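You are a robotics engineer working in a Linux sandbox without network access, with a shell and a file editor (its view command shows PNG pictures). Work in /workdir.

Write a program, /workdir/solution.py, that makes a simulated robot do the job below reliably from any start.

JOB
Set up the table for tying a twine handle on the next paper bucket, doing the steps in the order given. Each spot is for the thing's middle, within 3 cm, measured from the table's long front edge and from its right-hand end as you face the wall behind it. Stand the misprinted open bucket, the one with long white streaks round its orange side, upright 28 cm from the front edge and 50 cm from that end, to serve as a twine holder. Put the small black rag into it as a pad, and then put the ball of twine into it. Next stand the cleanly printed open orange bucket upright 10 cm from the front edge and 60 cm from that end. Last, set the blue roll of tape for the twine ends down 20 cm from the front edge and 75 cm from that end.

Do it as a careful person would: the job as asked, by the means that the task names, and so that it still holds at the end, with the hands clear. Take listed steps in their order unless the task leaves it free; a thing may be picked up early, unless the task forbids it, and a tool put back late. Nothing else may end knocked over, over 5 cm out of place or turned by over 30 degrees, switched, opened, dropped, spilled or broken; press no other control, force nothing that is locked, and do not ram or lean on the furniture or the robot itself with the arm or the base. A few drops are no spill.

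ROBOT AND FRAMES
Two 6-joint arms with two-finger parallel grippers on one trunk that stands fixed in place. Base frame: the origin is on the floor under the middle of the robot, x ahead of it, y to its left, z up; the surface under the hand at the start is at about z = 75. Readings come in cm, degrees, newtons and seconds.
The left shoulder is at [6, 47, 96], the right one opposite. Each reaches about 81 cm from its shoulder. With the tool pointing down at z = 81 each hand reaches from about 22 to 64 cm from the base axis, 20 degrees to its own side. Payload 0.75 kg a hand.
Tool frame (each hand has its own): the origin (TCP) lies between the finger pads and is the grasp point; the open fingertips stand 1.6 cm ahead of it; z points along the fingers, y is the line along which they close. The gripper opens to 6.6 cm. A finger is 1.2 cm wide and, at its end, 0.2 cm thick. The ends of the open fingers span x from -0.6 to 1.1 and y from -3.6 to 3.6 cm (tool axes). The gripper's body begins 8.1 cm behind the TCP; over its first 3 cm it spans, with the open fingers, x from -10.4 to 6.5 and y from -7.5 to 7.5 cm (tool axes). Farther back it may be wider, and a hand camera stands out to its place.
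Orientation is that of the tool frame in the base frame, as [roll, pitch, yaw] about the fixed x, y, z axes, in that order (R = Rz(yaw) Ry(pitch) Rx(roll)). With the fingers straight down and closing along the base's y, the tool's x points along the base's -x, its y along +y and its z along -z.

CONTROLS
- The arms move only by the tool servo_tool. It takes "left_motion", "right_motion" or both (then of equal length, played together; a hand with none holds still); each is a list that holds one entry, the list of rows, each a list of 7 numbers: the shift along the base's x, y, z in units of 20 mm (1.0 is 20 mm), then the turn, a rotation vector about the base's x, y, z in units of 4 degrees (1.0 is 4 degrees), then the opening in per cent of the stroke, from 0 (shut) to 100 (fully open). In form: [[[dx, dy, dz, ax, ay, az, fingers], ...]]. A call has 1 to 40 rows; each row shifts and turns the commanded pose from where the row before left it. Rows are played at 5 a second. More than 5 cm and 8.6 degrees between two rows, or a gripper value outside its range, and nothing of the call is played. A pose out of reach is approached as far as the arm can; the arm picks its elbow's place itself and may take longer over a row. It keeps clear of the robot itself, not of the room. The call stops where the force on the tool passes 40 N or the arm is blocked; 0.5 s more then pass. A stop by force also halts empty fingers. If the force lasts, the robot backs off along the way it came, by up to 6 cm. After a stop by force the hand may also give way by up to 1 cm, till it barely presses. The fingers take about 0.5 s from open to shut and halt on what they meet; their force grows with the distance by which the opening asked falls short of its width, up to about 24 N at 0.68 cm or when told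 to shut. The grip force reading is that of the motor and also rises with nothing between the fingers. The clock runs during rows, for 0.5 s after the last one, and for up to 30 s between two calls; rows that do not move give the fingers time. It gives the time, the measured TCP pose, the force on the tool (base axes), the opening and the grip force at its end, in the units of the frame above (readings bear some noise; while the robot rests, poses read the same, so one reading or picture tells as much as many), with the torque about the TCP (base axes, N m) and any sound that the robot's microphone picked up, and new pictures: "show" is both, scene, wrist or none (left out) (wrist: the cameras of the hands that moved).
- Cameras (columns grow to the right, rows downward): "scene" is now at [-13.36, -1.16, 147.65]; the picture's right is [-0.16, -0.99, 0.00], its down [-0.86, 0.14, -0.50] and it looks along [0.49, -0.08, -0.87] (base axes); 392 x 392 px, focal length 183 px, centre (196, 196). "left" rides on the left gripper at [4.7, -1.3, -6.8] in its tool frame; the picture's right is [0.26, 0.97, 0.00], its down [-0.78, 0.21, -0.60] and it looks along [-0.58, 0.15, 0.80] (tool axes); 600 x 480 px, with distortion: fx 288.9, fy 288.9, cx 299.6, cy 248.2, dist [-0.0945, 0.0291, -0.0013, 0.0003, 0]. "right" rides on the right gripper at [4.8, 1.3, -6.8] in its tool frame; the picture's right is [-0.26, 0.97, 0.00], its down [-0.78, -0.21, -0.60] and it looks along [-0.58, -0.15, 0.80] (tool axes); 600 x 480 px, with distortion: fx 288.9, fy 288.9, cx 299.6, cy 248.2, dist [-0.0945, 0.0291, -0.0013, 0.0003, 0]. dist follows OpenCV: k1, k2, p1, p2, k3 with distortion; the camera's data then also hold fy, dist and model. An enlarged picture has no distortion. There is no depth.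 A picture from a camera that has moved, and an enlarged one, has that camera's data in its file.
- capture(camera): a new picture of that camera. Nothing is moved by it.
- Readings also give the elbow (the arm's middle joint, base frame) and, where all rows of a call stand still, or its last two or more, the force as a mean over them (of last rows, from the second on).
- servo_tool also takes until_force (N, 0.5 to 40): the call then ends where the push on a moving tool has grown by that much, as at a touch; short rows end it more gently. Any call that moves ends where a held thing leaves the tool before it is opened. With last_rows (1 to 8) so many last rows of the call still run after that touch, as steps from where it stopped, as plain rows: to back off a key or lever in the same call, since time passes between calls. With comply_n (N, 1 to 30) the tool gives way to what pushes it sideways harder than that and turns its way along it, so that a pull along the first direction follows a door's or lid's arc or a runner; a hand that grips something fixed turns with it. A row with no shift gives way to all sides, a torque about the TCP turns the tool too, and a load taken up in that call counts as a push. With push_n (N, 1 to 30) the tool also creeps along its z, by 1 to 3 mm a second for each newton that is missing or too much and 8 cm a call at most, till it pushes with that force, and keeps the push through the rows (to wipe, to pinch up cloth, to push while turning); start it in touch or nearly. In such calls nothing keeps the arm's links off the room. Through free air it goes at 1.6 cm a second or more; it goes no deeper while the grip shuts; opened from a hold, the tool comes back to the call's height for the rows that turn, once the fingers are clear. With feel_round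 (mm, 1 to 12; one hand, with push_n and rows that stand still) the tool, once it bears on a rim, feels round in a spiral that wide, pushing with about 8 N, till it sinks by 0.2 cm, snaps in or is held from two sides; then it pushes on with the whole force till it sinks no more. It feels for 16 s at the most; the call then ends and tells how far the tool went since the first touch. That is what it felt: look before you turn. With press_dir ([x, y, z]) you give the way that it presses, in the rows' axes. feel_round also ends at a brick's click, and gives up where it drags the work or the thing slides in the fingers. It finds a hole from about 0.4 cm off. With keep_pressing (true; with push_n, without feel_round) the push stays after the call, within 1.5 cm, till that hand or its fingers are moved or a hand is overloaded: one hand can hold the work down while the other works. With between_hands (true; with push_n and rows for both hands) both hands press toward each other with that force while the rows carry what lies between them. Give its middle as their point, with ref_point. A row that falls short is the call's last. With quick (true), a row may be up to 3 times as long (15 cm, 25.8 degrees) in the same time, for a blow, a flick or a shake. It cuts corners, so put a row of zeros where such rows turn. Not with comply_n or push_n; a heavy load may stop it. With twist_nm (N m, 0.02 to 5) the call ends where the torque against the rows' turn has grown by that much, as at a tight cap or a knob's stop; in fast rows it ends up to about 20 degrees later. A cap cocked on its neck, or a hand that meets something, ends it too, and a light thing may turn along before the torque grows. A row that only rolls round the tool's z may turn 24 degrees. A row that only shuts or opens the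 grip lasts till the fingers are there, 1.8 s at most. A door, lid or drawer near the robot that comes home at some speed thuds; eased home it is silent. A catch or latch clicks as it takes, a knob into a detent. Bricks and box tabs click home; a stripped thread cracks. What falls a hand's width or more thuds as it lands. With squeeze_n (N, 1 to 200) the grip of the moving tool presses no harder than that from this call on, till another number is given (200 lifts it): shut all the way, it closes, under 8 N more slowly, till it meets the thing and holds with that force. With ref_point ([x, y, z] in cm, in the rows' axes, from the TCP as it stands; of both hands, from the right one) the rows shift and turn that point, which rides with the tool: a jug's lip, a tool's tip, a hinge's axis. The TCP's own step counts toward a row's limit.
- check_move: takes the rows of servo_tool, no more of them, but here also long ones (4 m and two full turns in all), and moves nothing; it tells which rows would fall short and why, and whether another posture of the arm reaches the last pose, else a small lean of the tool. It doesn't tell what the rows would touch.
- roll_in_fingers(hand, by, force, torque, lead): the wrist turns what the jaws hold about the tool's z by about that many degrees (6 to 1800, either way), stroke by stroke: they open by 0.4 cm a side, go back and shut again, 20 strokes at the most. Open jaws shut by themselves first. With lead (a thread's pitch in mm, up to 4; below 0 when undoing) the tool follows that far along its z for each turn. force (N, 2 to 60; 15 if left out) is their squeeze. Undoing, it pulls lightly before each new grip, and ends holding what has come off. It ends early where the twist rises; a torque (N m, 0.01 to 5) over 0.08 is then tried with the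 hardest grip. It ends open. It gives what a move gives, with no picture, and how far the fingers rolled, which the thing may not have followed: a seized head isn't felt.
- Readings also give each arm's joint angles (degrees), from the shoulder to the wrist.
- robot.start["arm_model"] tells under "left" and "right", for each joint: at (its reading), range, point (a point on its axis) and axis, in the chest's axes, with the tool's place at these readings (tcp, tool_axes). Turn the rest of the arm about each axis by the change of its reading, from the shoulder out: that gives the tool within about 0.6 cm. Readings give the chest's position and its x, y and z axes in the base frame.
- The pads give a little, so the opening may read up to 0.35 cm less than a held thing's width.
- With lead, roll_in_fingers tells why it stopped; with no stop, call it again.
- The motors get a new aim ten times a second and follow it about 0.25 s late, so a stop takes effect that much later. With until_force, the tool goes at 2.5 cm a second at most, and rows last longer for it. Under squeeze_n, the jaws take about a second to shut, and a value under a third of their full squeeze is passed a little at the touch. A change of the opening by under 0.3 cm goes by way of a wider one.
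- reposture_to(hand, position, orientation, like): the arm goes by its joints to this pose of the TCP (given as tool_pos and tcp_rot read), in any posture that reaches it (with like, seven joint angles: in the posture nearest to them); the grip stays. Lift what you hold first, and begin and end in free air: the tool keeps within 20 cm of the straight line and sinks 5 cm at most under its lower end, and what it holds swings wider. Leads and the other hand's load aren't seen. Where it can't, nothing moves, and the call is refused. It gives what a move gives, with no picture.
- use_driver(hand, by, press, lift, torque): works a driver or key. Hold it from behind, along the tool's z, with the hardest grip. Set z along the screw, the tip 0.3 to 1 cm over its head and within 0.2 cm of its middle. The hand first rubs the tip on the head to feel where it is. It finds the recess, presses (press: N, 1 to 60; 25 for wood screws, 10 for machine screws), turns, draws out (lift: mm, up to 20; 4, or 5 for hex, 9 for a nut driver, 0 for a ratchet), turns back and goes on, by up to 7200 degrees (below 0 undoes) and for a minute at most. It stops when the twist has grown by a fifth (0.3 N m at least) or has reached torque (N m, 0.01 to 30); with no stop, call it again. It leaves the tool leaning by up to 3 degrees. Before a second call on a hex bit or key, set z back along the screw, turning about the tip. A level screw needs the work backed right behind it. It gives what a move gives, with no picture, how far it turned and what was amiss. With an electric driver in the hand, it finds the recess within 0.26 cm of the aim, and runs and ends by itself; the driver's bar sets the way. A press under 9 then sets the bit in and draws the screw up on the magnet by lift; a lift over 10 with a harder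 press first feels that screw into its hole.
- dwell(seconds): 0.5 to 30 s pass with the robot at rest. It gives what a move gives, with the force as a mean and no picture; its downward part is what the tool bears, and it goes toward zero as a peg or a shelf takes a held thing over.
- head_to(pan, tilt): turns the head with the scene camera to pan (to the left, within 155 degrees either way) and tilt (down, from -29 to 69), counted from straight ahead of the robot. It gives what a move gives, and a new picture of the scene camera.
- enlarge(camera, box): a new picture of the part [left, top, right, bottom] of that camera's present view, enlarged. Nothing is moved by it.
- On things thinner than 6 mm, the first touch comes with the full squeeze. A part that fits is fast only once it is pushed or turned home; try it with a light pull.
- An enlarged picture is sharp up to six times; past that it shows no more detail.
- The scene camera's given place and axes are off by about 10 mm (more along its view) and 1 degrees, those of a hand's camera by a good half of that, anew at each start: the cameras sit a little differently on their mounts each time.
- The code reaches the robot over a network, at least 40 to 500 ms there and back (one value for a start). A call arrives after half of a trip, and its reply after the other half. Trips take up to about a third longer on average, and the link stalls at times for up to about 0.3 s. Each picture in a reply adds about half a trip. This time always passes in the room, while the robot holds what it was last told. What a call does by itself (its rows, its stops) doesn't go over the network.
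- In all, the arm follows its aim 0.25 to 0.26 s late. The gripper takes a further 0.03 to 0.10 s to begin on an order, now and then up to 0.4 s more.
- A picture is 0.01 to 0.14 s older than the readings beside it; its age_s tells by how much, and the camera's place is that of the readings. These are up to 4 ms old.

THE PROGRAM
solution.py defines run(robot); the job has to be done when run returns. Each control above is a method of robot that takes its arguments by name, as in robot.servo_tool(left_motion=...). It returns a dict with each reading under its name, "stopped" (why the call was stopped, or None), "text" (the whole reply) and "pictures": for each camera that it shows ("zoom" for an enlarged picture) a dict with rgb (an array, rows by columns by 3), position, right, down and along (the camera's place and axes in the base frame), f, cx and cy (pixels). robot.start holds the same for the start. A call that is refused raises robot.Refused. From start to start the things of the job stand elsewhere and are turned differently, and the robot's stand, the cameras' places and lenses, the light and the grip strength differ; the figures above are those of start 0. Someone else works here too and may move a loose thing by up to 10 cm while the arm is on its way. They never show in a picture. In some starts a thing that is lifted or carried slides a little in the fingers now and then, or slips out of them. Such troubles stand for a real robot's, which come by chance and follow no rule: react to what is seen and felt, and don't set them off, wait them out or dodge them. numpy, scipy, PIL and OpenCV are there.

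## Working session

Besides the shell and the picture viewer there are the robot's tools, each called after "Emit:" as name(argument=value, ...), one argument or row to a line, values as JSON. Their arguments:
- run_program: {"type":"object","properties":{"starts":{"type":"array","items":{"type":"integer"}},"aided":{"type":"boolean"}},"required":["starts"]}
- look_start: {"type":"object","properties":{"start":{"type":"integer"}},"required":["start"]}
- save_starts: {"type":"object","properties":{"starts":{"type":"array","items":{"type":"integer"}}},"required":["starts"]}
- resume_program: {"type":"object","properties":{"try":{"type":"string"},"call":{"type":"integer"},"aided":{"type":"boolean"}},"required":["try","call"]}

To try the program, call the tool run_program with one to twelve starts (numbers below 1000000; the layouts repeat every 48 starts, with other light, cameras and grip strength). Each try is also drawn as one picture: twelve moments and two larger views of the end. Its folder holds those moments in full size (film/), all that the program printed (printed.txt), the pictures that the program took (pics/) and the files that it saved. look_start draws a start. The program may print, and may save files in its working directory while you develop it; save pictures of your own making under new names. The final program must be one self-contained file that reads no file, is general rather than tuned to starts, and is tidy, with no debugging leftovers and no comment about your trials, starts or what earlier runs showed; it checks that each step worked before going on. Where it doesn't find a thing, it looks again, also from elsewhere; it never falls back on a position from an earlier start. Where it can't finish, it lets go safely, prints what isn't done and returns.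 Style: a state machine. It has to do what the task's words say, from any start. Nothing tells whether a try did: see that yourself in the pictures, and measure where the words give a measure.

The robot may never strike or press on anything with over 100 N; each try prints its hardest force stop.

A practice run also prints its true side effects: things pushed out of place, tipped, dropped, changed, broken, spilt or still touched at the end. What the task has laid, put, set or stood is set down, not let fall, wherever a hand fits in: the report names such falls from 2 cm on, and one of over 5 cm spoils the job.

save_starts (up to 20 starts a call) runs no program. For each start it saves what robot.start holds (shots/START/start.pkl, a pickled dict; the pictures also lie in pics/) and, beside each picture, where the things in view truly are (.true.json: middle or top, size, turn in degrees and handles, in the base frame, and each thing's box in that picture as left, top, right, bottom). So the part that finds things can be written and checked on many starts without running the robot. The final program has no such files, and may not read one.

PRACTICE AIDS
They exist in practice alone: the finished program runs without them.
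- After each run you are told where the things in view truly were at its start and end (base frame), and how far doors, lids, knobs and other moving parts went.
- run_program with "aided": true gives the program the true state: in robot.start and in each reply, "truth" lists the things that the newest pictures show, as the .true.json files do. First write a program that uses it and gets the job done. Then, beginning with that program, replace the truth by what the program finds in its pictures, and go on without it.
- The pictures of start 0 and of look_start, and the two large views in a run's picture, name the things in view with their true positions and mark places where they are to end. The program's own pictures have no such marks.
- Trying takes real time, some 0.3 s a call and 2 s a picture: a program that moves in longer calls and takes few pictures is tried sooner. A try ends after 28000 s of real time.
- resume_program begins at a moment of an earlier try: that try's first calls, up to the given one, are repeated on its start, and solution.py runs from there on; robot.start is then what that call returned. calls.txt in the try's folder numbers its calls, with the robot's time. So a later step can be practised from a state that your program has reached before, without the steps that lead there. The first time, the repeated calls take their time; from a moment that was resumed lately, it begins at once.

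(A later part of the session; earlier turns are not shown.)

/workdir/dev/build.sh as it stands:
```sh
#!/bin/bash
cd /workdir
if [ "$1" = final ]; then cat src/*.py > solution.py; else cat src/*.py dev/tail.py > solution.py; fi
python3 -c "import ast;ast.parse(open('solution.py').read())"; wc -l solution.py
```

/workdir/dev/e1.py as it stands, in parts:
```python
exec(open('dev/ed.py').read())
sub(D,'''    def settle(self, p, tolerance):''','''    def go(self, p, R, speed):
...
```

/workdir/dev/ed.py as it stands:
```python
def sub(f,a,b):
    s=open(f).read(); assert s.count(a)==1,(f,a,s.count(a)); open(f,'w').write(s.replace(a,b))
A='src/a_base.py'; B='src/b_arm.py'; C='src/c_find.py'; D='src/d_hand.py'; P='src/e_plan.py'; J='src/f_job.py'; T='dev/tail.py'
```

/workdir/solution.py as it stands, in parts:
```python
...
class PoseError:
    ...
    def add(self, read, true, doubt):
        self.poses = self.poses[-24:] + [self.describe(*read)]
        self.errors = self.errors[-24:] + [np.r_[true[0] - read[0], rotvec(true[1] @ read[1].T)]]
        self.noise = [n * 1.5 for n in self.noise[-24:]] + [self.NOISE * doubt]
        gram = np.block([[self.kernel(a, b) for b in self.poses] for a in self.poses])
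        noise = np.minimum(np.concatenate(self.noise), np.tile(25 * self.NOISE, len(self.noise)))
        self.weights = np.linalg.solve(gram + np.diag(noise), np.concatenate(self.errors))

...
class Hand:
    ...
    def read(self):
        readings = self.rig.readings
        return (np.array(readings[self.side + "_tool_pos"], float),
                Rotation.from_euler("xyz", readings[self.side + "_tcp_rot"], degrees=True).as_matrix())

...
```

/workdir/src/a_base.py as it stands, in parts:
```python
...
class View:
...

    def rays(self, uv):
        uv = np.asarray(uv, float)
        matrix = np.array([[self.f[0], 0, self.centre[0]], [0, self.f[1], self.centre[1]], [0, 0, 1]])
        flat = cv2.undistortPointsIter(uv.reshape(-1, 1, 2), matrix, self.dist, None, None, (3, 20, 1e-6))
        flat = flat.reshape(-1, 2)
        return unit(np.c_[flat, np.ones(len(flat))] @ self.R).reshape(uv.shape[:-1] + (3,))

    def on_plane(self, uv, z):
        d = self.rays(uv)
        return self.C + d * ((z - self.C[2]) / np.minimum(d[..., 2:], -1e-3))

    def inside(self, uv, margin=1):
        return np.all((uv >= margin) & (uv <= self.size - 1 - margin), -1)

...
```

```bash
cd /workdir; for r in runs/037_*; do echo == $r; awk '/STATE take rag/,/STATE choose/' $r/dev.txt | grep -E "HELD|before release|STATE check" | cut -c1-150 | sed -n '1p;3p;5p' ; awk '/STATE take rag/,/STATE choose/' $r/dev.txt | grep -E "HELD|before release|STATE check" | cut -c1-150 | tail -4 | head -3; done
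```

```text
== runs/037_start60
39   r p[ 65.56 -26.7   77.43] ln38 yw-90 lag[-0.44 -0.49  0.08] F[-3.9, -1.5, 4.7] w1.49 t79.1 HELD[ 2.51 -0.98  2.59] z76.6 tlNone {'squeeze_n': 6} 
41   r p[ 65.57 -26.84  80.47] ln36 yw-91 lag[-0.85 -0.57 -1.71] F[-15.4, -2.3, -3.0] w1.44 t82.5 HELD[ 2.31 -1.    2.79] z79.3 tlNone  
43   r p[ 65.91 -26.76  99.32] ln38 yw-94 lag[ 0.11 -0.36 -1.54] F[-18.5, -3.5, -9.0] w1.44 t87.6 HELD[ 2.28 -1.23  2.77] z98.1 tlNone  
52   r p[51.82  0.05 86.25] ln29 yw45 lag[-0.34 -0.62 -0.84] F[-18.4, -19.0, -2.1] w1.3 t107.7 HELD[1.43 0.61 2.48] z83.4 tlNone  
52    before release {'at': 52, 'centre': [51.3, 0.5, 83.4], 'corners': [[53.4, 3.9, 86.0], [51.7, 3.5, 86.0], [49.2, -1.8, 79.5], [53.3, -2.8, 80.2]]
54 STATE check rag {'at': 54, 'centre': [52.6, 3.4, 77.1], 'corners': [[57.6, 6.9, 77.3], [50.5, 8.5, 78.3], [48.7, -0.9, 77.6], [54.3, -2.7, 76.8]]}
== runs/037_start71
40   r p[ 60.71 -25.76  77.15] ln34 yw-80 lag[-0.33 -0.26  0.32] F[-1.7, -1.2, 3.8] w1.59 t66.8 HELD[ 2.47 -0.42  2.51] z76.4 tlNone {'squeeze_n': 6} 
42   r p[ 59.8  -26.21 100.82] ln33 yw-84 lag[ 0.05 -0.07 -2.21] F[12.5, 2.2, -2.6] w1.31 t73.3 HELD[ 1.64 -0.52  3.07] z99.1 tlNone  
44   r p[ 49.26   1.92 100.79] ln35 yw-0 lag[-0.06 -0.35  0.31] F[-7.2, -8.2, 0.9] w1.29 t81.4 HELD[ 2.07 -1.7   3.03] z96.8 tlNone  
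53   r p[48.81  1.81 85.03] ln22 yw0 lag[-0.42 -0.56 -0.8 ] F[-14.1, -16.7, -1.9] w1.29 t94.4 HELD[ 1.96 -1.44  3.07] z81.3 tlNone  
53    before release {'at': 53, 'centre': [47.7, 1.4, 81.3], 'corners': [[51.5, 0.9, 84.7], [48.8, 3.8, 82.1], [43.9, 2.0, 77.7], [45.9, -2.2, 78.1]]}
55 STATE check rag {'at': 55, 'centre': [50.0, 2.7, 77.2], 'corners': [[55.3, 1.5, 78.7], [53.0, 7.3, 79.1], [44.4, 2.7, 77.4], [46.2, -2.4, 76.9]]}
== runs/037_start72
54   r p[ 60.53 -25.67  77.21] ln34 yw-84 lag[-0.16 -0.28  0.53] F[-1.8, -0.4, 4.8] w1.52 t94.7 HELD[ 2.53 -0.34  2.51] z76.5 tlNone {'squeeze_n': 6} 
56   r p[ 60.55 -25.77  80.43] ln33 yw-85 lag[-0.8  -0.49 -1.04] F[-13.0, -2.7, -3.1] w1.29 t97.8 HELD[ 1.81 -0.41  3.07] z78.8 tlNone  
58   r p[ 60.66 -25.88 104.43] ln34 yw-88 lag[ 0.14 -0.32 -0.8 ] F[-19.2, -4.6, -10.8] w1.26 t103.7 HELD[ 1.86 -0.38  3.14] z102.8 tlNone  
68   r p[48.08  2.89 85.5 ] ln24 yw15 lag[-0.4  -0.64 -0.59] F[-15.5, -18.2, -2.9] w1.22 t123.0 HELD[ 2.15 -1.04  3.11] z81.7 tlNone  
68    before release {'at': 68, 'centre': [47.2, 2.5, 81.7], 'corners': [[50.8, 4.1, 83.9], [50.3, 4.9, 84.1], [43.4, 2.6, 78.1], [46.8, -1.4, 78.5]]}
71 STATE check rag {'at': 71, 'centre': [49.0, 4.5, 77.3], 'corners': [[54.7, 4.8, 78.4], [50.7, 9.6, 78.7], [43.4, 3.4, 77.4], [46.7, -1.3, 76.3]]}
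== runs/037_start74
41   r p[ 60.89 -26.15  77.2 ] ln35 yw-85 lag[ 0.06 -0.15  1.06] F[-2.3, -1.2, 7.9] w1.63 t84.2 HELD[ 2.99 -0.89  2.89] z76.4 tlNone {'squeeze_n': 6} 
43   r p[ 59.51 -26.89  95.82] ln32 yw-87 lag[-0.44 -0.24 -2.16] F[1.6, 1.4, -8.2] w1.27 t90.8 HELD[ 1.84 -0.71  3.86] z93.5 tlNone  
45   r p[ 60.03 -26.66  97.94] ln32 yw-87 lag[-0.19 -0.34 -0.54] F[18.0, 2.7, 5.0] w1.27 t94.0 HELD[ 1.92 -0.8   3.88] z95.6 tlNone  
56   r p[49.92  2.1  85.23] ln27 yw30 lag[-0.33 -0.56 -0.35] F[-15.0, -18.3, -1.2] w1.04 t118.0 HELD[2.71 0.4  3.64] z80.9 tlNone  
56    before release {'at': 56, 'centre': [48.6, 2.6, 80.9], 'corners': [[53.0, 5.6, 80.1], [47.4, 5.8, 76.4], [44.7, 1.6, 77.1], [49.7, -2.0, 78.7]]}
58 STATE check rag {'at': 58, 'centre': [49.3, 4.5, 77.8], 'corners': [[54.6, 5.9, 80.8], [49.9, 9.2, 79.6], [44.0, 1.9, 76.6], [50.0, -1.9, 76.5]]}
== runs/037_start75
39   r p[ 64.35 -30.74  77.49] ln23 yw-71 lag[-0.46 -0.21 -0.11] F[-1.8, -0.6, 3.5] w1.4 t66.8 HELD[-2.01 -0.28  1.68] z76.6 tlNone {'squeeze_n': 6} 
41   r p[ 64.53 -30.71  81.18] ln23 yw-70 lag[-0.7  -0.47 -1.49] F[-15.6, -6.7, -3.0] w1.3 t70.2 HELD[-1.6  -0.77  2.01] z79.8 tlNone  
43   r p[ 64.26 -30.77  79.68] ln23 yw-70 lag[-0.4  -0.36 -0.67] F[13.8, 5.8, 1.3] w1.3 t72.9 HELD[-1.65 -0.81  2.01] z78.3 tlNone  
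55   r p[51.19 -7.66 83.86] ln23 yw-90 lag[-0.67 -0.37 -1.14] F[-12.3, -8.7, -3.4] w1.27 t96.7 HELD[-1.9  -0.75  2.04] z81.2 tlNone  
55    before release {'at': 55, 'centre': [50.6, -8.6, 81.2], 'corners': [[52.4, -5.0, 83.0], [49.7, -3.7, 83.2], [46.9, -11.3, 78.8], [51.0, -13.1, 7
58 STATE check rag {'at': 58, 'centre': [52.4, -6.8, 77.1], 'corners': [[56.8, -3.9, 78.6], [50.5, -1.5, 78.9], [47.5, -10.7, 76.2], [53.4, -13.0, 77.
== runs/037_start76
39   r p[ 60.79 -26.3   77.13] ln34 yw-83 lag[-0.35 -0.34  0.22] F[-17.1, -3.3, 4.5] w1.44 t75.6 HELD[ 2.92 -0.4   2.55] z76.6 tlNone {'squeeze_n': 6}
41   r p[ 60.73 -26.47  79.96] ln33 yw-84 lag[-0.86 -0.54 -1.91] F[-11.3, -1.7, -5.7] w1.41 t79.2 HELD[ 2.5  -0.72  2.83] z78.9 tlNone  
43   r p[ 60.89 -26.56 104.47] ln35 yw-87 lag[ 0.14 -0.21 -0.97] F[-21.5, -2.7, -10.4] w1.29 t85.8 HELD[ 2.33 -0.7   2.89] z103.3 tlNone  
52   r p[49.01  1.58 85.  ] ln25 yw15 lag[-0.31 -0.58 -0.79] F[-17.6, -21.1, -2.3] w1.26 t105.8 HELD[ 2.5  -0.25  2.62] z81.7 tlNone  
52    before release {'at': 52, 'centre': [47.5, 1.7, 81.7], 'corners': [[51.5, 1.4, 83.2], [50.7, 4.0, 83.5], [43.8, 1.5, 78.0], [45.5, -1.8, 78.4]]}
54 STATE check rag {'at': 54, 'centre': [49.6, 3.6, 77.5], 'corners': [[55.2, 3.5, 78.3], [52.7, 7.6, 77.3], [44.0, 2.9, 77.0], [46.9, -1.7, 76.6]]}
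== runs/037_start77
40   r p[ 61.32 -32.    77.26] ln35 yw-82 lag[-0.17 -0.43  0.57] F[-3.9, -1.5, 5.0] w1.48 t69.9 HELD[ 3.69 -0.89  3.3 ] z76.5 tlNone {'squeeze_n': 6} 
42   r p[ 61.19 -32.16  80.08] ln34 yw-83 lag[-0.95 -0.42 -1.68] F[-9.4, -0.4, -4.9] w1.43 t73.3 HELD[ 3.09 -0.98  3.76] z78.6 tlNone  
44   r p[ 61.31 -32.28  98.55] ln34 yw-86 lag[-0.17 -0.4  -1.61] F[-10.9, -1.3, -7.7] w1.43 t78.5 HELD[ 3.13 -1.01  3.84] z97.0 tlNone  
54   r p[48.8  -5.59 84.16] ln17 yw-0 lag[-0.66 -0.77 -1.01] F[-12.8, -11.5, -3.2] w1.23 t98.6 HELD[3.07 0.48 3.08] z80.7 tlNone  
54    before release {'at': 54, 'centre': [46.4, -4.4, 80.7], 'corners': [[50.6, -4.8, 83.9], [50.6, -2.7, 82.4], [42.3, -3.3, 77.7], [44.6, -8.2, 77.
57 STATE check rag {'at': 57, 'centre': [48.2, -3.5, 77.0], 'corners': [[54.3, -4.9, 76.6], [51.8, 1.5, 76.9], [42.6, -2.9, 76.9], [44.5, -8.3, 77.0]]
== runs/037_start78
38   r p[ 60.12 -25.13  77.09] ln34 yw-87 lag[-0.43 -0.22  0.61] F[-11.8, -2.0, 5.0] w1.58 t78.1 HELD[ 2.   -0.13  1.92] z76.6 tlNone {'squeeze_n': 6}
40   r p[ 60.12 -25.23  80.28] ln33 yw-88 lag[-0.85 -0.52 -1.18] F[-9.4, -2.4, -3.2] w1.39 t81.7 HELD[ 1.61 -0.19  2.18] z79.3 tlNone  
42   r p[ 60.07 -25.26 105.14] ln33 yw-90 lag[-0.12 -0.06 -0.12] F[-23.4, -3.7, -8.8] w1.36 t87.8 HELD[ 1.61 -0.27  2.24] z104.1 tlNone  
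52   r p[48.85  1.74 85.1 ] ln24 yw15 lag[-0.31 -0.64 -0.68] F[-11.9, -14.0, -3.6] w1.21 t109.8 HELD[ 2.26 -0.7   2.39] z82.0 tlNone  
52    before release {'at': 52, 'centre': [47.6, 1.4, 82.0], 'corners': [[52.8, 2.1, 79.9], [46.4, 4.7, 77.0], [43.0, 2.2, 78.7], [46.9, -2.6, 79.1]]}
56 STATE check rag {'at': 56, 'centre': [49.5, 3.4, 77.6], 'corners': [[55.3, 3.3, 78.9], [52.2, 7.1, 78.8], [43.4, 2.8, 76.8], [48.4, -2.7, 76.5]]}
== runs/037_start79
39   r p[ 60.97 -35.74  77.01] ln34 yw-80 lag[-0.46 -0.23  0.03] F[-16.8, -0.2, 4.8] w1.54 t74.3 HELD[ 2.24 -0.08  1.99] z76.6 tlNone {'squeeze_n': 6}
41   r p[ 60.84 -35.87  79.9 ] ln34 yw-81 lag[-1.01 -0.26 -1.7 ] F[-11.2, -0.3, -4.1] w1.52 t78.0 HELD[ 1.73 -0.34  2.32] z78.9 tlNone  
43   r p[ 60.93 -36.    99.58] ln33 yw-82 lag[-0.18 -0.23 -0.81] F[-24.9, -0.4, -8.8] w1.52 t83.7 HELD[ 1.66 -0.37  2.33] z98.5 tlNone  
54   r p[ 48.41 -10.15  83.44] ln10 yw-45 lag[-0.52 -0.64 -0.96] F[-5.3, -6.9, -3.2] w1.26 t105.1 HELD[ 2.19 -0.83  2.31] z80.8 tlNone  
54    before release {'at': 54, 'centre': [46.7, -9.2, 80.8], 'corners': [[50.9, -11.2, 81.7], [45.0, -5.3, 77.5], [42.1, -9.6, 78.1], [49.6, -12.3, 8
57 STATE check rag {'at': 57, 'centre': [48.7, -9.5, 77.3], 'corners': [[54.4, -9.4, 77.4], [45.8, -4.6, 76.6], [42.5, -9.2, 77.8], [51.0, -14.6, 78.0
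```

```bash
cd /workdir; grep -n -B22 -A22 "SETBACK" runs/037_start60/dev.txt | cut -c1-200
```

```text
190-112    find clean bucket: True [34.6 11.1]  err[ 0.3 -1. ] at112 z82.2 tilt0
191-112 STATE choose clean bucket {'at': 112, 'centre': [34.3, 12.1, 82.2], 'tilt': 0}
192-113   l p[ 26.13  35.72 112.04] ln0 yw-0 lag[ 0.13 -0.28  0.04] F[8.5, -6.2, 5.4] w4.61 t232.8   
193-114    find misprinted bucket: True [53.2  0.9]  err[ 0.2 -0.9] at114 z82.2 tilt0
194-114    find clean bucket: True [34.6 11.3]  err[ 0.3 -0.8] at114 z82.2 tilt0
195-114    find tape: True [58.5 33.2]  err[ 0.2 -1. ] at114 z76.2 tilt0
196-114 STATE reach tape {'at': 114, 'centre': [58.3, 34.2, 76.2], 'tilt': 0}
197-114    plan tape left 143 [44.7 25.8] 0.6s
198-115   l p[53.14 35.78 92.03] ln2 yw-120 lag[-0.61 -0.17 -0.26] F[-15.9, 3.0, -1.2] w4.61 t238.4   
199-116   look l innov[ 0.01 -0.01  0.07] [0.17 0.13 0.  ]
200-116    find tape: True [58.5 33.2]  err[ 0.2 -1. ] at116 z76.2 tilt0
201-117   l p[53.89 35.58 83.41] ln2 yw-120 lag[-0.27 -0.13  0.12] F[-2.2, 0.2, 3.8] w4.61 t241.2   
202-118   look l innov[-0.06  0.03  0.14] [0.34 0.01 0.17]
203-118    find tape: True [58.5 33.2]  err[ 0.2 -1. ] at118 z76.2 tilt0
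204-118 STATE take tape {'at': 118, 'centre': [58.3, 34.2, 76.2], 'tilt': 0}
205-119    MOVED masking tape [58.3, 34.2, 76.2] 118 [66.2, 31.0, 76.2]
206-119   l p[53.74 35.6  81.04] ln2 yw-120 lag[-0.31  0.01  0.26] F[0.3, -0.4, 4.7] w4.61 t243.2   
207-120   l p[53.88 35.65 79.41] ln2 yw-120 lag[-0.37  0.08  0.27] F[2.3, 0.2, 5.3] w4.61 t244.5   
208-121   l p[54.06 35.58 77.87] ln2 yw-120 lag[-0.34  0.02  0.24] F[-0.9, 0.1, 4.7] w4.61 t245.8   
209-122   l p[53.99 35.6  76.99] ln2 yw-120 lag[-0.78  0.07 -0.07] F[-14.9, 2.9, 4.9] w4.61 t246.8   
210-123   l p[54.61 35.56 77.29] ln2 yw-120 lag[-0.6   0.08 -0.08] F[-13.4, 3.2, 2.0] w4.61 t247.8   
211-124   l p[54.63 35.55 77.29] ln2 yw-120 lag[-0.58  0.07 -0.08] F[-7.7, 1.7, 2.7] w0.0 t249.3 HELD[ 1.88 12.26  1.36] z76.2 tl0 {'squeeze_n': 200} 
212:124 SETBACK the fingers missed the tape
213-124 STATE recover tape {'at': 124, 'centre': [66.2, 31.0, 76.2], 'tilt': 0}
214-124    before release {'at': 124, 'centre': [66.2, 31.0, 76.2], 'tilt': 0}
215-125   l p[54.63 35.53 77.3 ] ln2 yw-120 lag[-0.58  0.05 -0.07] F[-6.5, 0.9, -0.2] w4.66 t251.2  {'squeeze_n': 200} 
216-126   l p[53.76 35.63 86.54] ln4 yw-120 lag[-0.8  -0.09 -1.99] F[-1.7, -0.6, -8.4] w4.66 t253.7   
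217-127   l p[54.63 35.73 88.72] ln4 yw-120 lag[-0.76 -0.06 -1.74] F[-3.5, 0.6, -6.8] w4.66 t255.1   
218-127 STATE check tape {'at': 127, 'centre': [66.2, 31.0, 76.2], 'tilt': 0}
219-128   look l innov[ 0.02 -0.03 -0.01] [-0.06 -0.03 -0.04]
220-128    find tape: True [66.5 30. ]  err[ 0.3 -1. ] at128 z76.2 tilt0
221-128 STATE choose tape {'at': 128, 'centre': [66.2, 31.0, 76.2], 'tilt': 0}
222-129   l p[ 26.08  35.84 111.75] ln1 yw0 lag[ 0.08 -0.16 -0.25] F[2.0, -0.1, -8.1] w4.66 t259.7   
223-130    find misprinted bucket: True [53.2  0.9]  err[ 0.2 -0.9] at130 z82.2 tilt0
224-130    find clean bucket: True [34.6 11.3]  err[ 0.3 -0.8] at130 z82.2 tilt0
225-130    find tape: True [66.3 30. ]  err[ 0.1 -1. ] at130 z76.2 tilt0
226-130 STATE reach tape {'at': 130, 'centre': [66.2, 31.0, 76.2], 'tilt': 0}
227-130    plan tape left 107 [44.7 25.8] 0.5s
228-131   l p[60.43 34.12 91.48] ln15 yw15 lag[-0.7  -0.15 -0.29] F[-17.4, 4.2, -0.4] w4.66 t264.9   
229-132   look l innov[-0.05 -0.11  0.04] [-0.12  0.19  0.05]
230-132    find tape: True [66.5 30. ]  err[ 0.3 -1. ] at132 z76.2 tilt0
231-133   l p[62.94 34.27 82.64] ln15 yw15 lag[-0.76 -0.17 -0.45] F[-18.3, 3.9, 2.0] w4.66 t267.8   
232-134   look l innov[-0.04 -0.   -0.01] [-0.1  -0.    0.04]
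233-134    find tape: True [66.5 30. ]  err[ 0.3 -1. ] at134 z76.2 tilt0
234-134 STATE take tape {'at': 134, 'centre': [66.2, 31.0, 76.2], 'tilt': 0}
```

```bash
cd /workdir; cp -r src dev/src_bak2; dev/build.sh final; python3 -m pyflakes solution.py 2>&1 | head; python3 - <<'EOF'
import ast,re
src=open('/workdir/solution.py').read()
t=ast.parse(src)
names=set()
for n in ast.walk(t):
    if isinstance(n,(ast.FunctionDef,ast.ClassDef)): names.add(n.name)
for n in t.body:
    if isinstance(n,ast.Assign):
        for x in ast.walk(n.targets[0]):
            if isinstance(x,ast.Name): names.add(x.id)
for n in sorted(names):
    c=len(re.findall(r'\b'+n+r'\b',src))
    if c<2: print('unused',n)
print(max(len(l) for l in src.split('\n')))
EOF
```

```text
1682 solution.py
python3.13: No module named pyflakes
unused on_plane
130
```

Emit:
run_program(
  starts=[96,147,199,251],
)

```text
start 96: the program ran to its end; ended at 309 s after 168 calls; force stops 0; side effects: none; picture: runs/038_start96/film.png
truly, at the start (base frame, cm): misprinted bucket middle [29.0, -2.0, 82.2], turned -90.0 degrees; work table middle [56.4, 66.4, 37.5], turned -90.0 degrees; rag middle [60.3, -28.0, 76.3], its own corners [[58.6, -23.7, 76.4], [61.0, -33.3, 76.4], [60.5, -32.7, 75.3], [58.1, -23.0, 75.3]], 33% lying open; ball of twine middle [53.9, 12.7, 78.6], turned 126.0 degrees; blank bucket middle [28.5, 18.1, 82.2], turned 7.0 degrees; masking tape middle [54.7, 31.6, 76.2], turned 104.0 degrees; twine length middle [35.1, -16.6, 75.1]; twine length middle [34.3, -25.1, 77.3]; twine length middle [33.2, -24.3, 76.7]; twine length middle [33.3, -24.5, 76.6]; twine length middle [38.3, -21.6, 76.8]; twine length middle [33.4, -24.6, 76.5]; twine length middle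 [38.3, -19.2, 75.8]; twine length middle [28.7, -23.0, 75.1]; twine length middle [33.3, -24.6, 76.4]; twine length middle [38.9, -19.4, 75.8]
truly, at the end (base frame, cm): misprinted bucket middle [47.8, -3.2, 82.2], turned -109.0 degrees; work table middle [56.4, 66.4, 37.5], turned -90.0 degrees; rag middle [49.2, -2.5, 76.9], its own corners [[44.4, -4.0, 77.3], [54.1, -3.9, 76.8], [54.0, -0.5, 76.5], [44.9, -4.3, 76.1]], 37% lying open; ball of twine middle [51.0, -5.3, 80.4], turned 135.0 degrees; blank bucket middle [30.1, 7.3, 82.2], turned 5.0 degrees; masking tape middle [40.3, 22.1, 76.2], turned 45.0 degrees; finished bucket middle [37.0, 52.9, 96.1], turned 60.0 degrees; finished bucket middle [37.0, 52.9, 95.2], turned 50.0 degrees; finished bucket middle [37.0, 52.9, 94.3], turned 70.0 degrees; finished bucket middle [37.0, 52.9, 93.5], turned 40.0 degrees; finished bucket middle [37.0, 52.9, 92.6], turned 80.0 degrees; finished bucket middle [37.0, 52.9, 91.7], turned 60.0 degrees; finished bucket middle [37.0, 52.9, 90.8], turned 30.0 degrees; finished bucket middle [37.0, 52.9, 90.0], turned 70.0 degrees; finished bucket middle [37.0, 52.9, 89.1], turned 50.0 degrees; finished bucket middle [37.0, 52.9, 88.2], turned 90.0 degrees
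The misprinted bucket stands 0.5 cm from its spot.
The rag is in the holder.
The ball of twine is in the holder.
The clean bucket stands 0.6 cm from its spot.
The tape stands 0.3 cm from its spot.
The table is set up.

start 147: the program ran to its end; ended at 351 s after 193 calls; force stops 0; side effects: none; picture: runs/038_start147/film.png
truly, at the start (base frame, cm): misprinted bucket middle [34.0, -7.0, 82.2], turned -90.0 degrees; work table middle [61.4, 61.4, 37.5], turned -90.0 degrees; rag middle [65.3, -33.0, 76.3], its own corners [[63.6, -28.6, 76.4], [66.0, -38.3, 76.4], [65.5, -37.6, 75.3], [63.1, -28.0, 75.3]], 33% lying open; ball of twine middle [58.2, 8.9, 78.6], turned -147.0 degrees; blank bucket middle [33.3, 13.3, 82.2], turned 176.0 degrees; masking tape middle [54.5, 23.8, 76.2], turned -98.0 degrees; twine length middle [40.1, -21.6, 75.1]; twine length middle [33.7, -28.0, 75.1]; twine length middle [38.2, -29.3, 76.7]; twine length middle [38.4, -29.5, 76.6]; twine length middle [39.3, -30.1, 77.3]; twine length middle [38.4, -29.6, 76.5]; twine length middle [38.3, -29.6, 76.4]; twine length middle [43.3, -24.2, 75.8]; twine length middle [43.3, -26.6, 76.8]; twine length middle [43.9, -24.4, 75.8]
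truly, at the end (base frame, cm): misprinted bucket middle [52.0, -8.4, 82.2], turned -105.0 degrees; work table middle [61.4, 61.4, 37.5], turned -90.0 degrees; rag middle [51.7, -11.0, 77.3], its own corners [[53.7, -14.4, 79.1], [46.6, -7.8, 76.7], [49.6, -12.2, 76.6], [55.4, -12.2, 76.1]], 43% lying open; ball of twine middle [54.5, -5.7, 79.8], turned -103.0 degrees; blank bucket middle [34.4, 2.1, 82.2], turned 175.0 degrees; masking tape middle [44.5, 16.9, 76.2], turned -164.0 degrees; finished bucket middle [42.0, 47.9, 96.1], turned 60.0 degrees; finished bucket middle [42.0, 47.9, 95.2], turned 50.0 degrees; finished bucket middle [42.0, 47.9, 94.3], turned 70.0 degrees; finished bucket middle [42.0, 47.9, 93.5], turned 40.0 degrees; finished bucket middle [42.0, 47.9, 92.6], turned 80.0 degrees; finished bucket middle [42.0, 47.9, 91.7], turned 60.0 degrees; finished bucket middle [42.0, 47.9, 90.8], turned 30.0 degrees; finished bucket middle [42.0, 47.9, 90.0], turned 70.0 degrees; finished bucket middle [42.0, 47.9, 89.1], turned 50.0 degrees; finished bucket middle [42.0, 47.9, 88.2], turned 90.0 degrees
The misprinted bucket stands 0.9 cm from its spot.
The rag is in the holder.
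Setback: the hand did not get down to the ball of twine.
The ball of twine is 3 cm from where it was seen.
The ball of twine is 4 cm from where it was seen.
The ball of twine is in the holder.
The clean bucket stands 0.6 cm from its spot.
The tape stands 0.3 cm from its spot.
The table is set up.

start 199: the program ran to its end; ended at 347 s after 169 calls; force stops 0; side effects: none; picture: runs/038_start199/film.png
truly, at the start (base frame, cm): misprinted bucket middle [29.0, -7.0, 82.2], turned -90.0 degrees; work table middle [56.4, 61.4, 37.5], turned -90.0 degrees; rag middle [60.3, -33.0, 76.3], its own corners [[58.6, -28.7, 76.4], [61.0, -38.3, 76.4], [60.5, -37.7, 75.3], [58.1, -28.0, 75.3]], 33% lying open; ball of twine middle [48.9, 7.2, 78.6], turned -126.0 degrees; blank bucket middle [28.8, 12.0, 82.2], turned -92.0 degrees; masking tape middle [53.3, 25.5, 76.2], turned -31.0 degrees; twine length middle [35.1, -21.6, 75.1]; twine length middle [38.3, -24.2, 75.8]; twine length middle [38.3, -26.6, 76.8]; twine length middle [33.2, -29.3, 76.7]; twine length middle [34.3, -30.1, 77.3]; twine length middle [38.9, -24.4, 75.8]; twine length middle [33.3, -29.5, 76.6]; twine length middle [28.7, -28.0, 75.1]; twine length middle [42.0, -22.2, 76.1]; twine length middle [33.4, -29.6, 76.5]
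truly, at the end (base frame, cm): misprinted bucket middle [48.0, -8.6, 82.2], turned -86.0 degrees; work table middle [56.4, 61.4, 37.5], turned -90.0 degrees; rag middle [49.0, -7.8, 76.9], its own corners [[44.7, -9.8, 77.2], [54.0, -6.7, 77.3], [53.9, -5.2, 76.4], [46.1, -11.0, 76.1]], 36% lying open; ball of twine middle [50.4, -11.4, 80.0], turned 158.0 degrees; blank bucket middle [29.9, 2.7, 82.2], turned -94.0 degrees; masking tape middle [39.6, 17.3, 76.2], turned 51.0 degrees; finished bucket middle [37.0, 47.9, 96.1], turned 60.0 degrees; finished bucket middle [37.0, 47.9, 95.2], turned 50.0 degrees; finished bucket middle [37.0, 47.9, 94.3], turned 70.0 degrees; finished bucket middle [37.0, 47.9, 93.5], turned 40.0 degrees; finished bucket middle [37.0, 47.9, 92.6], turned 80.0 degrees; finished bucket middle [37.0, 47.9, 91.7], turned 60.0 degrees; finished bucket middle [37.0, 47.9, 90.8], turned 30.0 degrees; finished bucket middle [37.0, 47.9, 90.0], turned 70.0 degrees; finished bucket middle [37.0, 47.9, 89.1], turned 50.0 degrees; finished bucket middle [37.0, 47.9, 88.2], turned 90.0 degrees
The misprinted bucket stands 0.8 cm from its spot.
The rag is in the holder.
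The ball of twine is 5 cm from where it was seen.
The ball of twine is in the holder.
The clean bucket stands 1.0 cm from its spot.
The tape stands 0.7 cm from its spot.
The table is set up.

start 251: the program ran to its end; ended at 325 s after 162 calls; force stops 0; side effects: none; picture: runs/038_start251/film.png
truly, at the start (base frame, cm): misprinted bucket middle [29.0, -2.0, 82.2], turned -90.0 degrees; work table middle [56.4, 66.4, 37.5], turned -90.0 degrees; rag middle [60.3, -28.0, 76.3], its own corners [[58.6, -23.6, 76.4], [61.0, -33.3, 76.4], [60.5, -32.6, 75.3], [58.1, -23.0, 75.3]], 33% lying open; ball of twine middle [52.2, 15.1, 78.6], turned -20.0 degrees; blank bucket middle [29.6, 20.0, 82.2], turned -78.0 degrees; masking tape middle [52.9, 30.3, 76.2], turned -168.0 degrees; twine length middle [35.1, -16.6, 75.1]; finished bucket middle [37.0, 52.9, 96.1], turned 60.0 degrees; finished bucket middle [37.0, 52.9, 95.2], turned 50.0 degrees; twine length middle [38.3, -19.2, 75.8]; twine length middle [38.3, -21.6, 76.8]; twine length middle [42.0, -17.2, 76.1]; twine length middle [38.9, -19.4, 75.8]; finished bucket middle [37.0, 52.9, 94.3], turned 70.0 degrees; twine length middle [42.4, -17.3, 76.0]; twine length middle [33.2, -24.3, 76.7]
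truly, at the end (base frame, cm): misprinted bucket middle [48.1, -3.5, 82.2], turned -111.0 degrees; work table middle [56.4, 66.4, 37.5], turned -90.0 degrees; rag middle [49.1, -3.8, 76.9], its own corners [[44.2, -5.6, 77.3], [54.0, -3.8, 77.3], [54.1, -2.6, 76.1], [44.5, -6.2, 76.1]], 35% lying open; ball of twine middle [49.5, -0.1, 80.4], turned 8.0 degrees; blank bucket middle [30.3, 7.3, 82.2], turned -79.0 degrees; masking tape middle [40.4, 22.2, 76.2], turned 144.0 degrees; finished bucket middle [37.0, 52.9, 96.1], turned 60.0 degrees; finished bucket middle [37.0, 52.9, 95.2], turned 50.0 degrees; finished bucket middle [37.0, 52.9, 94.3], turned 70.0 degrees; finished bucket middle [37.0, 52.9, 93.5], turned 40.0 degrees; finished bucket middle [37.0, 52.9, 92.6], turned 80.0 degrees; finished bucket middle [37.0, 52.9, 91.7], turned 60.0 degrees; finished bucket middle [37.0, 52.9, 90.8], turned 30.0 degrees; finished bucket middle [37.0, 52.9, 90.0], turned 70.0 degrees; finished bucket middle [37.0, 52.9, 89.1], turned 50.0 degrees; finished bucket middle [37.0, 52.9, 88.2], turned 90.0 degrees
The misprinted bucket stands 0.6 cm from its spot.
The rag is in the holder.
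The ball of twine is in the holder.
The clean bucket stands 0.8 cm from its spot.
The tape stands 0.4 cm from its spot.
The table is set up.
```

View /workdir/runs/038_start147/film.png

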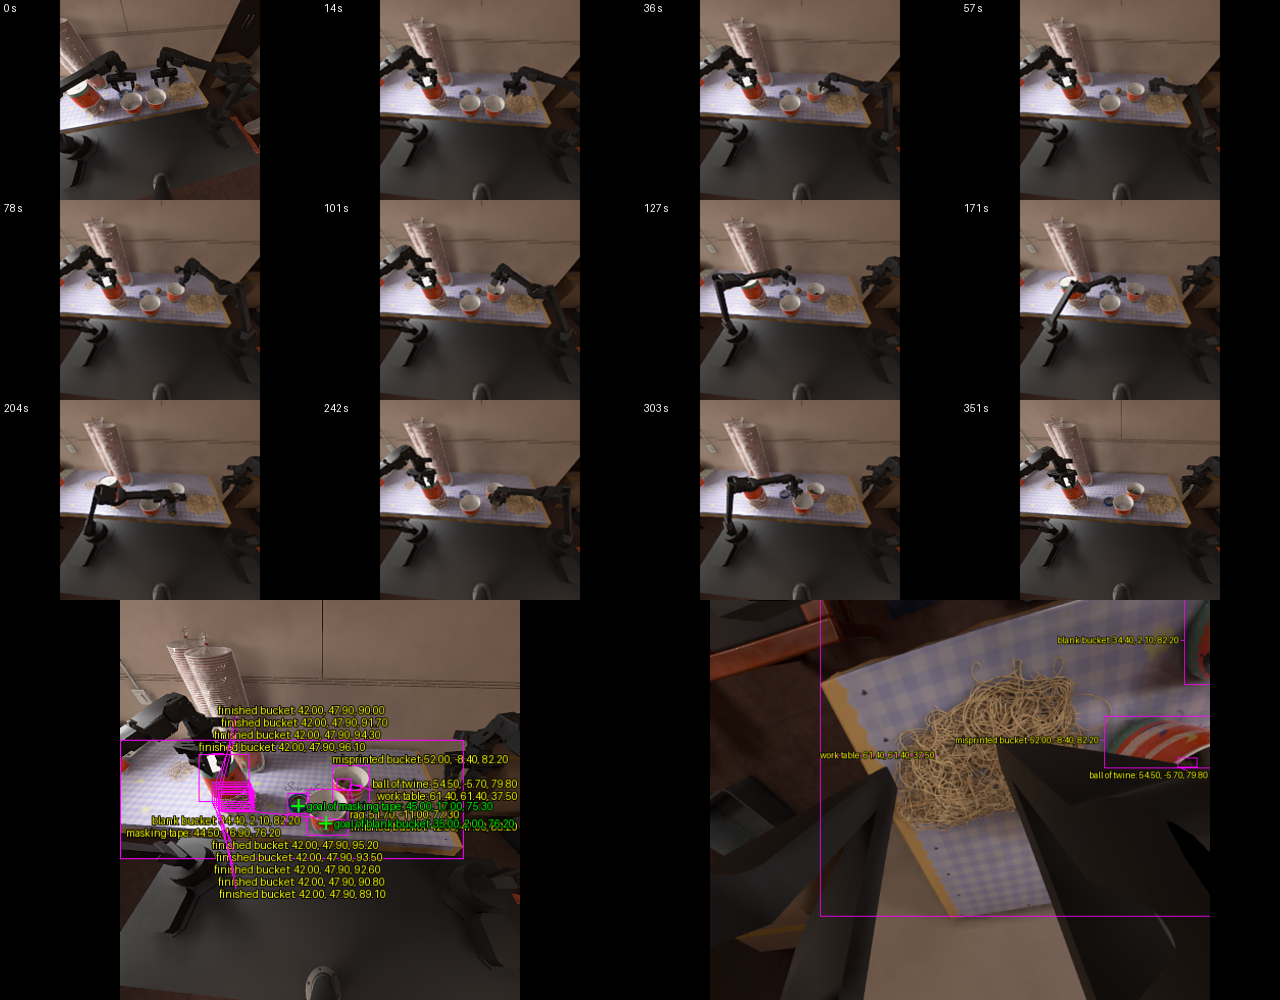

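```bash
cd /workdir; ls runs/038_start147; sed -n 60,125p runs/038_start147/calls.txt | cut -c1-120
```

```text
calls.txt
film
film.png
pics
printed.txt
solution.py
60 108.4 s servo_tool
61 108.5 s capture
62 114.6 s servo_tool
63 114.7 s enlarge
64 127.3 s servo_tool
65 127.4 s capture
66 129.9 s servo_tool
67 130.0 s capture
68 131.8 s servo_tool
69 133.2 s servo_tool
70 134.4 s servo_tool
71 135.6 s servo_tool
72 136.8 s servo_tool
73 138.0 s servo_tool
74 139.0 s servo_tool
75 140.4 s servo_tool
76 142.8 s servo_tool
77 144.2 s servo_tool
78 144.3 s capture
79 148.4 s servo_tool
80 148.6 s enlarge
81 162.3 s servo_tool
82 162.4 s capture
83 164.8 s servo_tool
84 164.9 s capture
85 166.8 s servo_tool
86 168.0 s servo_tool
87 169.2 s servo_tool
88 170.5 s servo_tool
89 171.5 s servo_tool
90 172.5 s servo_tool
91 173.5 s servo_tool
92 174.8 s servo_tool
93 176.8 s servo_tool
94 180.9 s servo_tool
95 182.3 s servo_tool
96 190.2 s servo_tool
97 190.3 s capture
98 192.2 s servo_tool
99 193.4 s servo_tool
100 194.4 s servo_tool
101 195.4 s servo_tool
102 196.8 s servo_tool
103 198.2 s servo_tool
104 199.4 s servo_tool
105 200.6 s servo_tool
106 202.0 s servo_tool
107 204.2 s servo_tool
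108 205.6 s servo_tool
109 205.7 s capture
110 210.2 s servo_tool
111 210.3 s enlarge
112 217.3 s servo_tool
113 217.4 s capture
114 219.8 s servo_tool
115 219.9 s capture
116 224.5 s servo_tool
117 224.6 s capture
118 228.9 s servo_tool
119 229.0 s capture
120 231.5 s servo_tool
121 231.6 s capture
122 233.8 s servo_tool
123 235.1 s servo_tool
124 236.4 s servo_tool
125 237.3 s servo_tool
```

```bash
cd /workdir; cat > /tmp/e2.py <<'EOF'
exec(open('dev/ed.py').read())
s=open(A).read()
i=s.index('    def on_plane'); j=s.index('    def inside')
open(A,'w').write(s[:i]+s[j:])
EOF
grep -n "\.rays(" src/*.py; python3 /tmp/e2.py; grep -n "\.rays(" src/*.py; grep -n "on_plane\|\.rays(" dev/*.py | head
```

```text
src/a_base.py:123:        d = self.rays(uv)
dev/cloth.py:23:        d=s.rays(uv); return s.C+d*((z-s.C[2])/d[...,2:])
```

```bash
cd /workdir; cat > /tmp/e2.py <<'EOF'
exec(open('dev/ed.py').read())
s=open(A).read()
i=s.index('    def rays'); j=s.index('    def inside')
open(A,'w').write(s[:i]+s[j:])
EOF
python3 /tmp/e2.py; grep -n "rays" src/*.py; dev/build.sh
```

```text
src/b_arm.py:10:    """Elbow and wrist of an arm whose tool has that pose (arrays of poses work too)."""
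src/d_hand.py:146:    # What poses cost and what they touch; these take arrays of poses.
src/e_plan.py:213:    rays = placed(unit(box((-0.8, -0.45, 0.45, 0.8), (-0.7, -0.3), 1)) @ hand.mount[0], np.zeros(3), R)
src/e_plan.py:214:    hits = camera + rays * (camera[..., 2:] - TABLE_Z) / np.maximum(-rays[..., 2:], 0.1)
1746 solution.py
```

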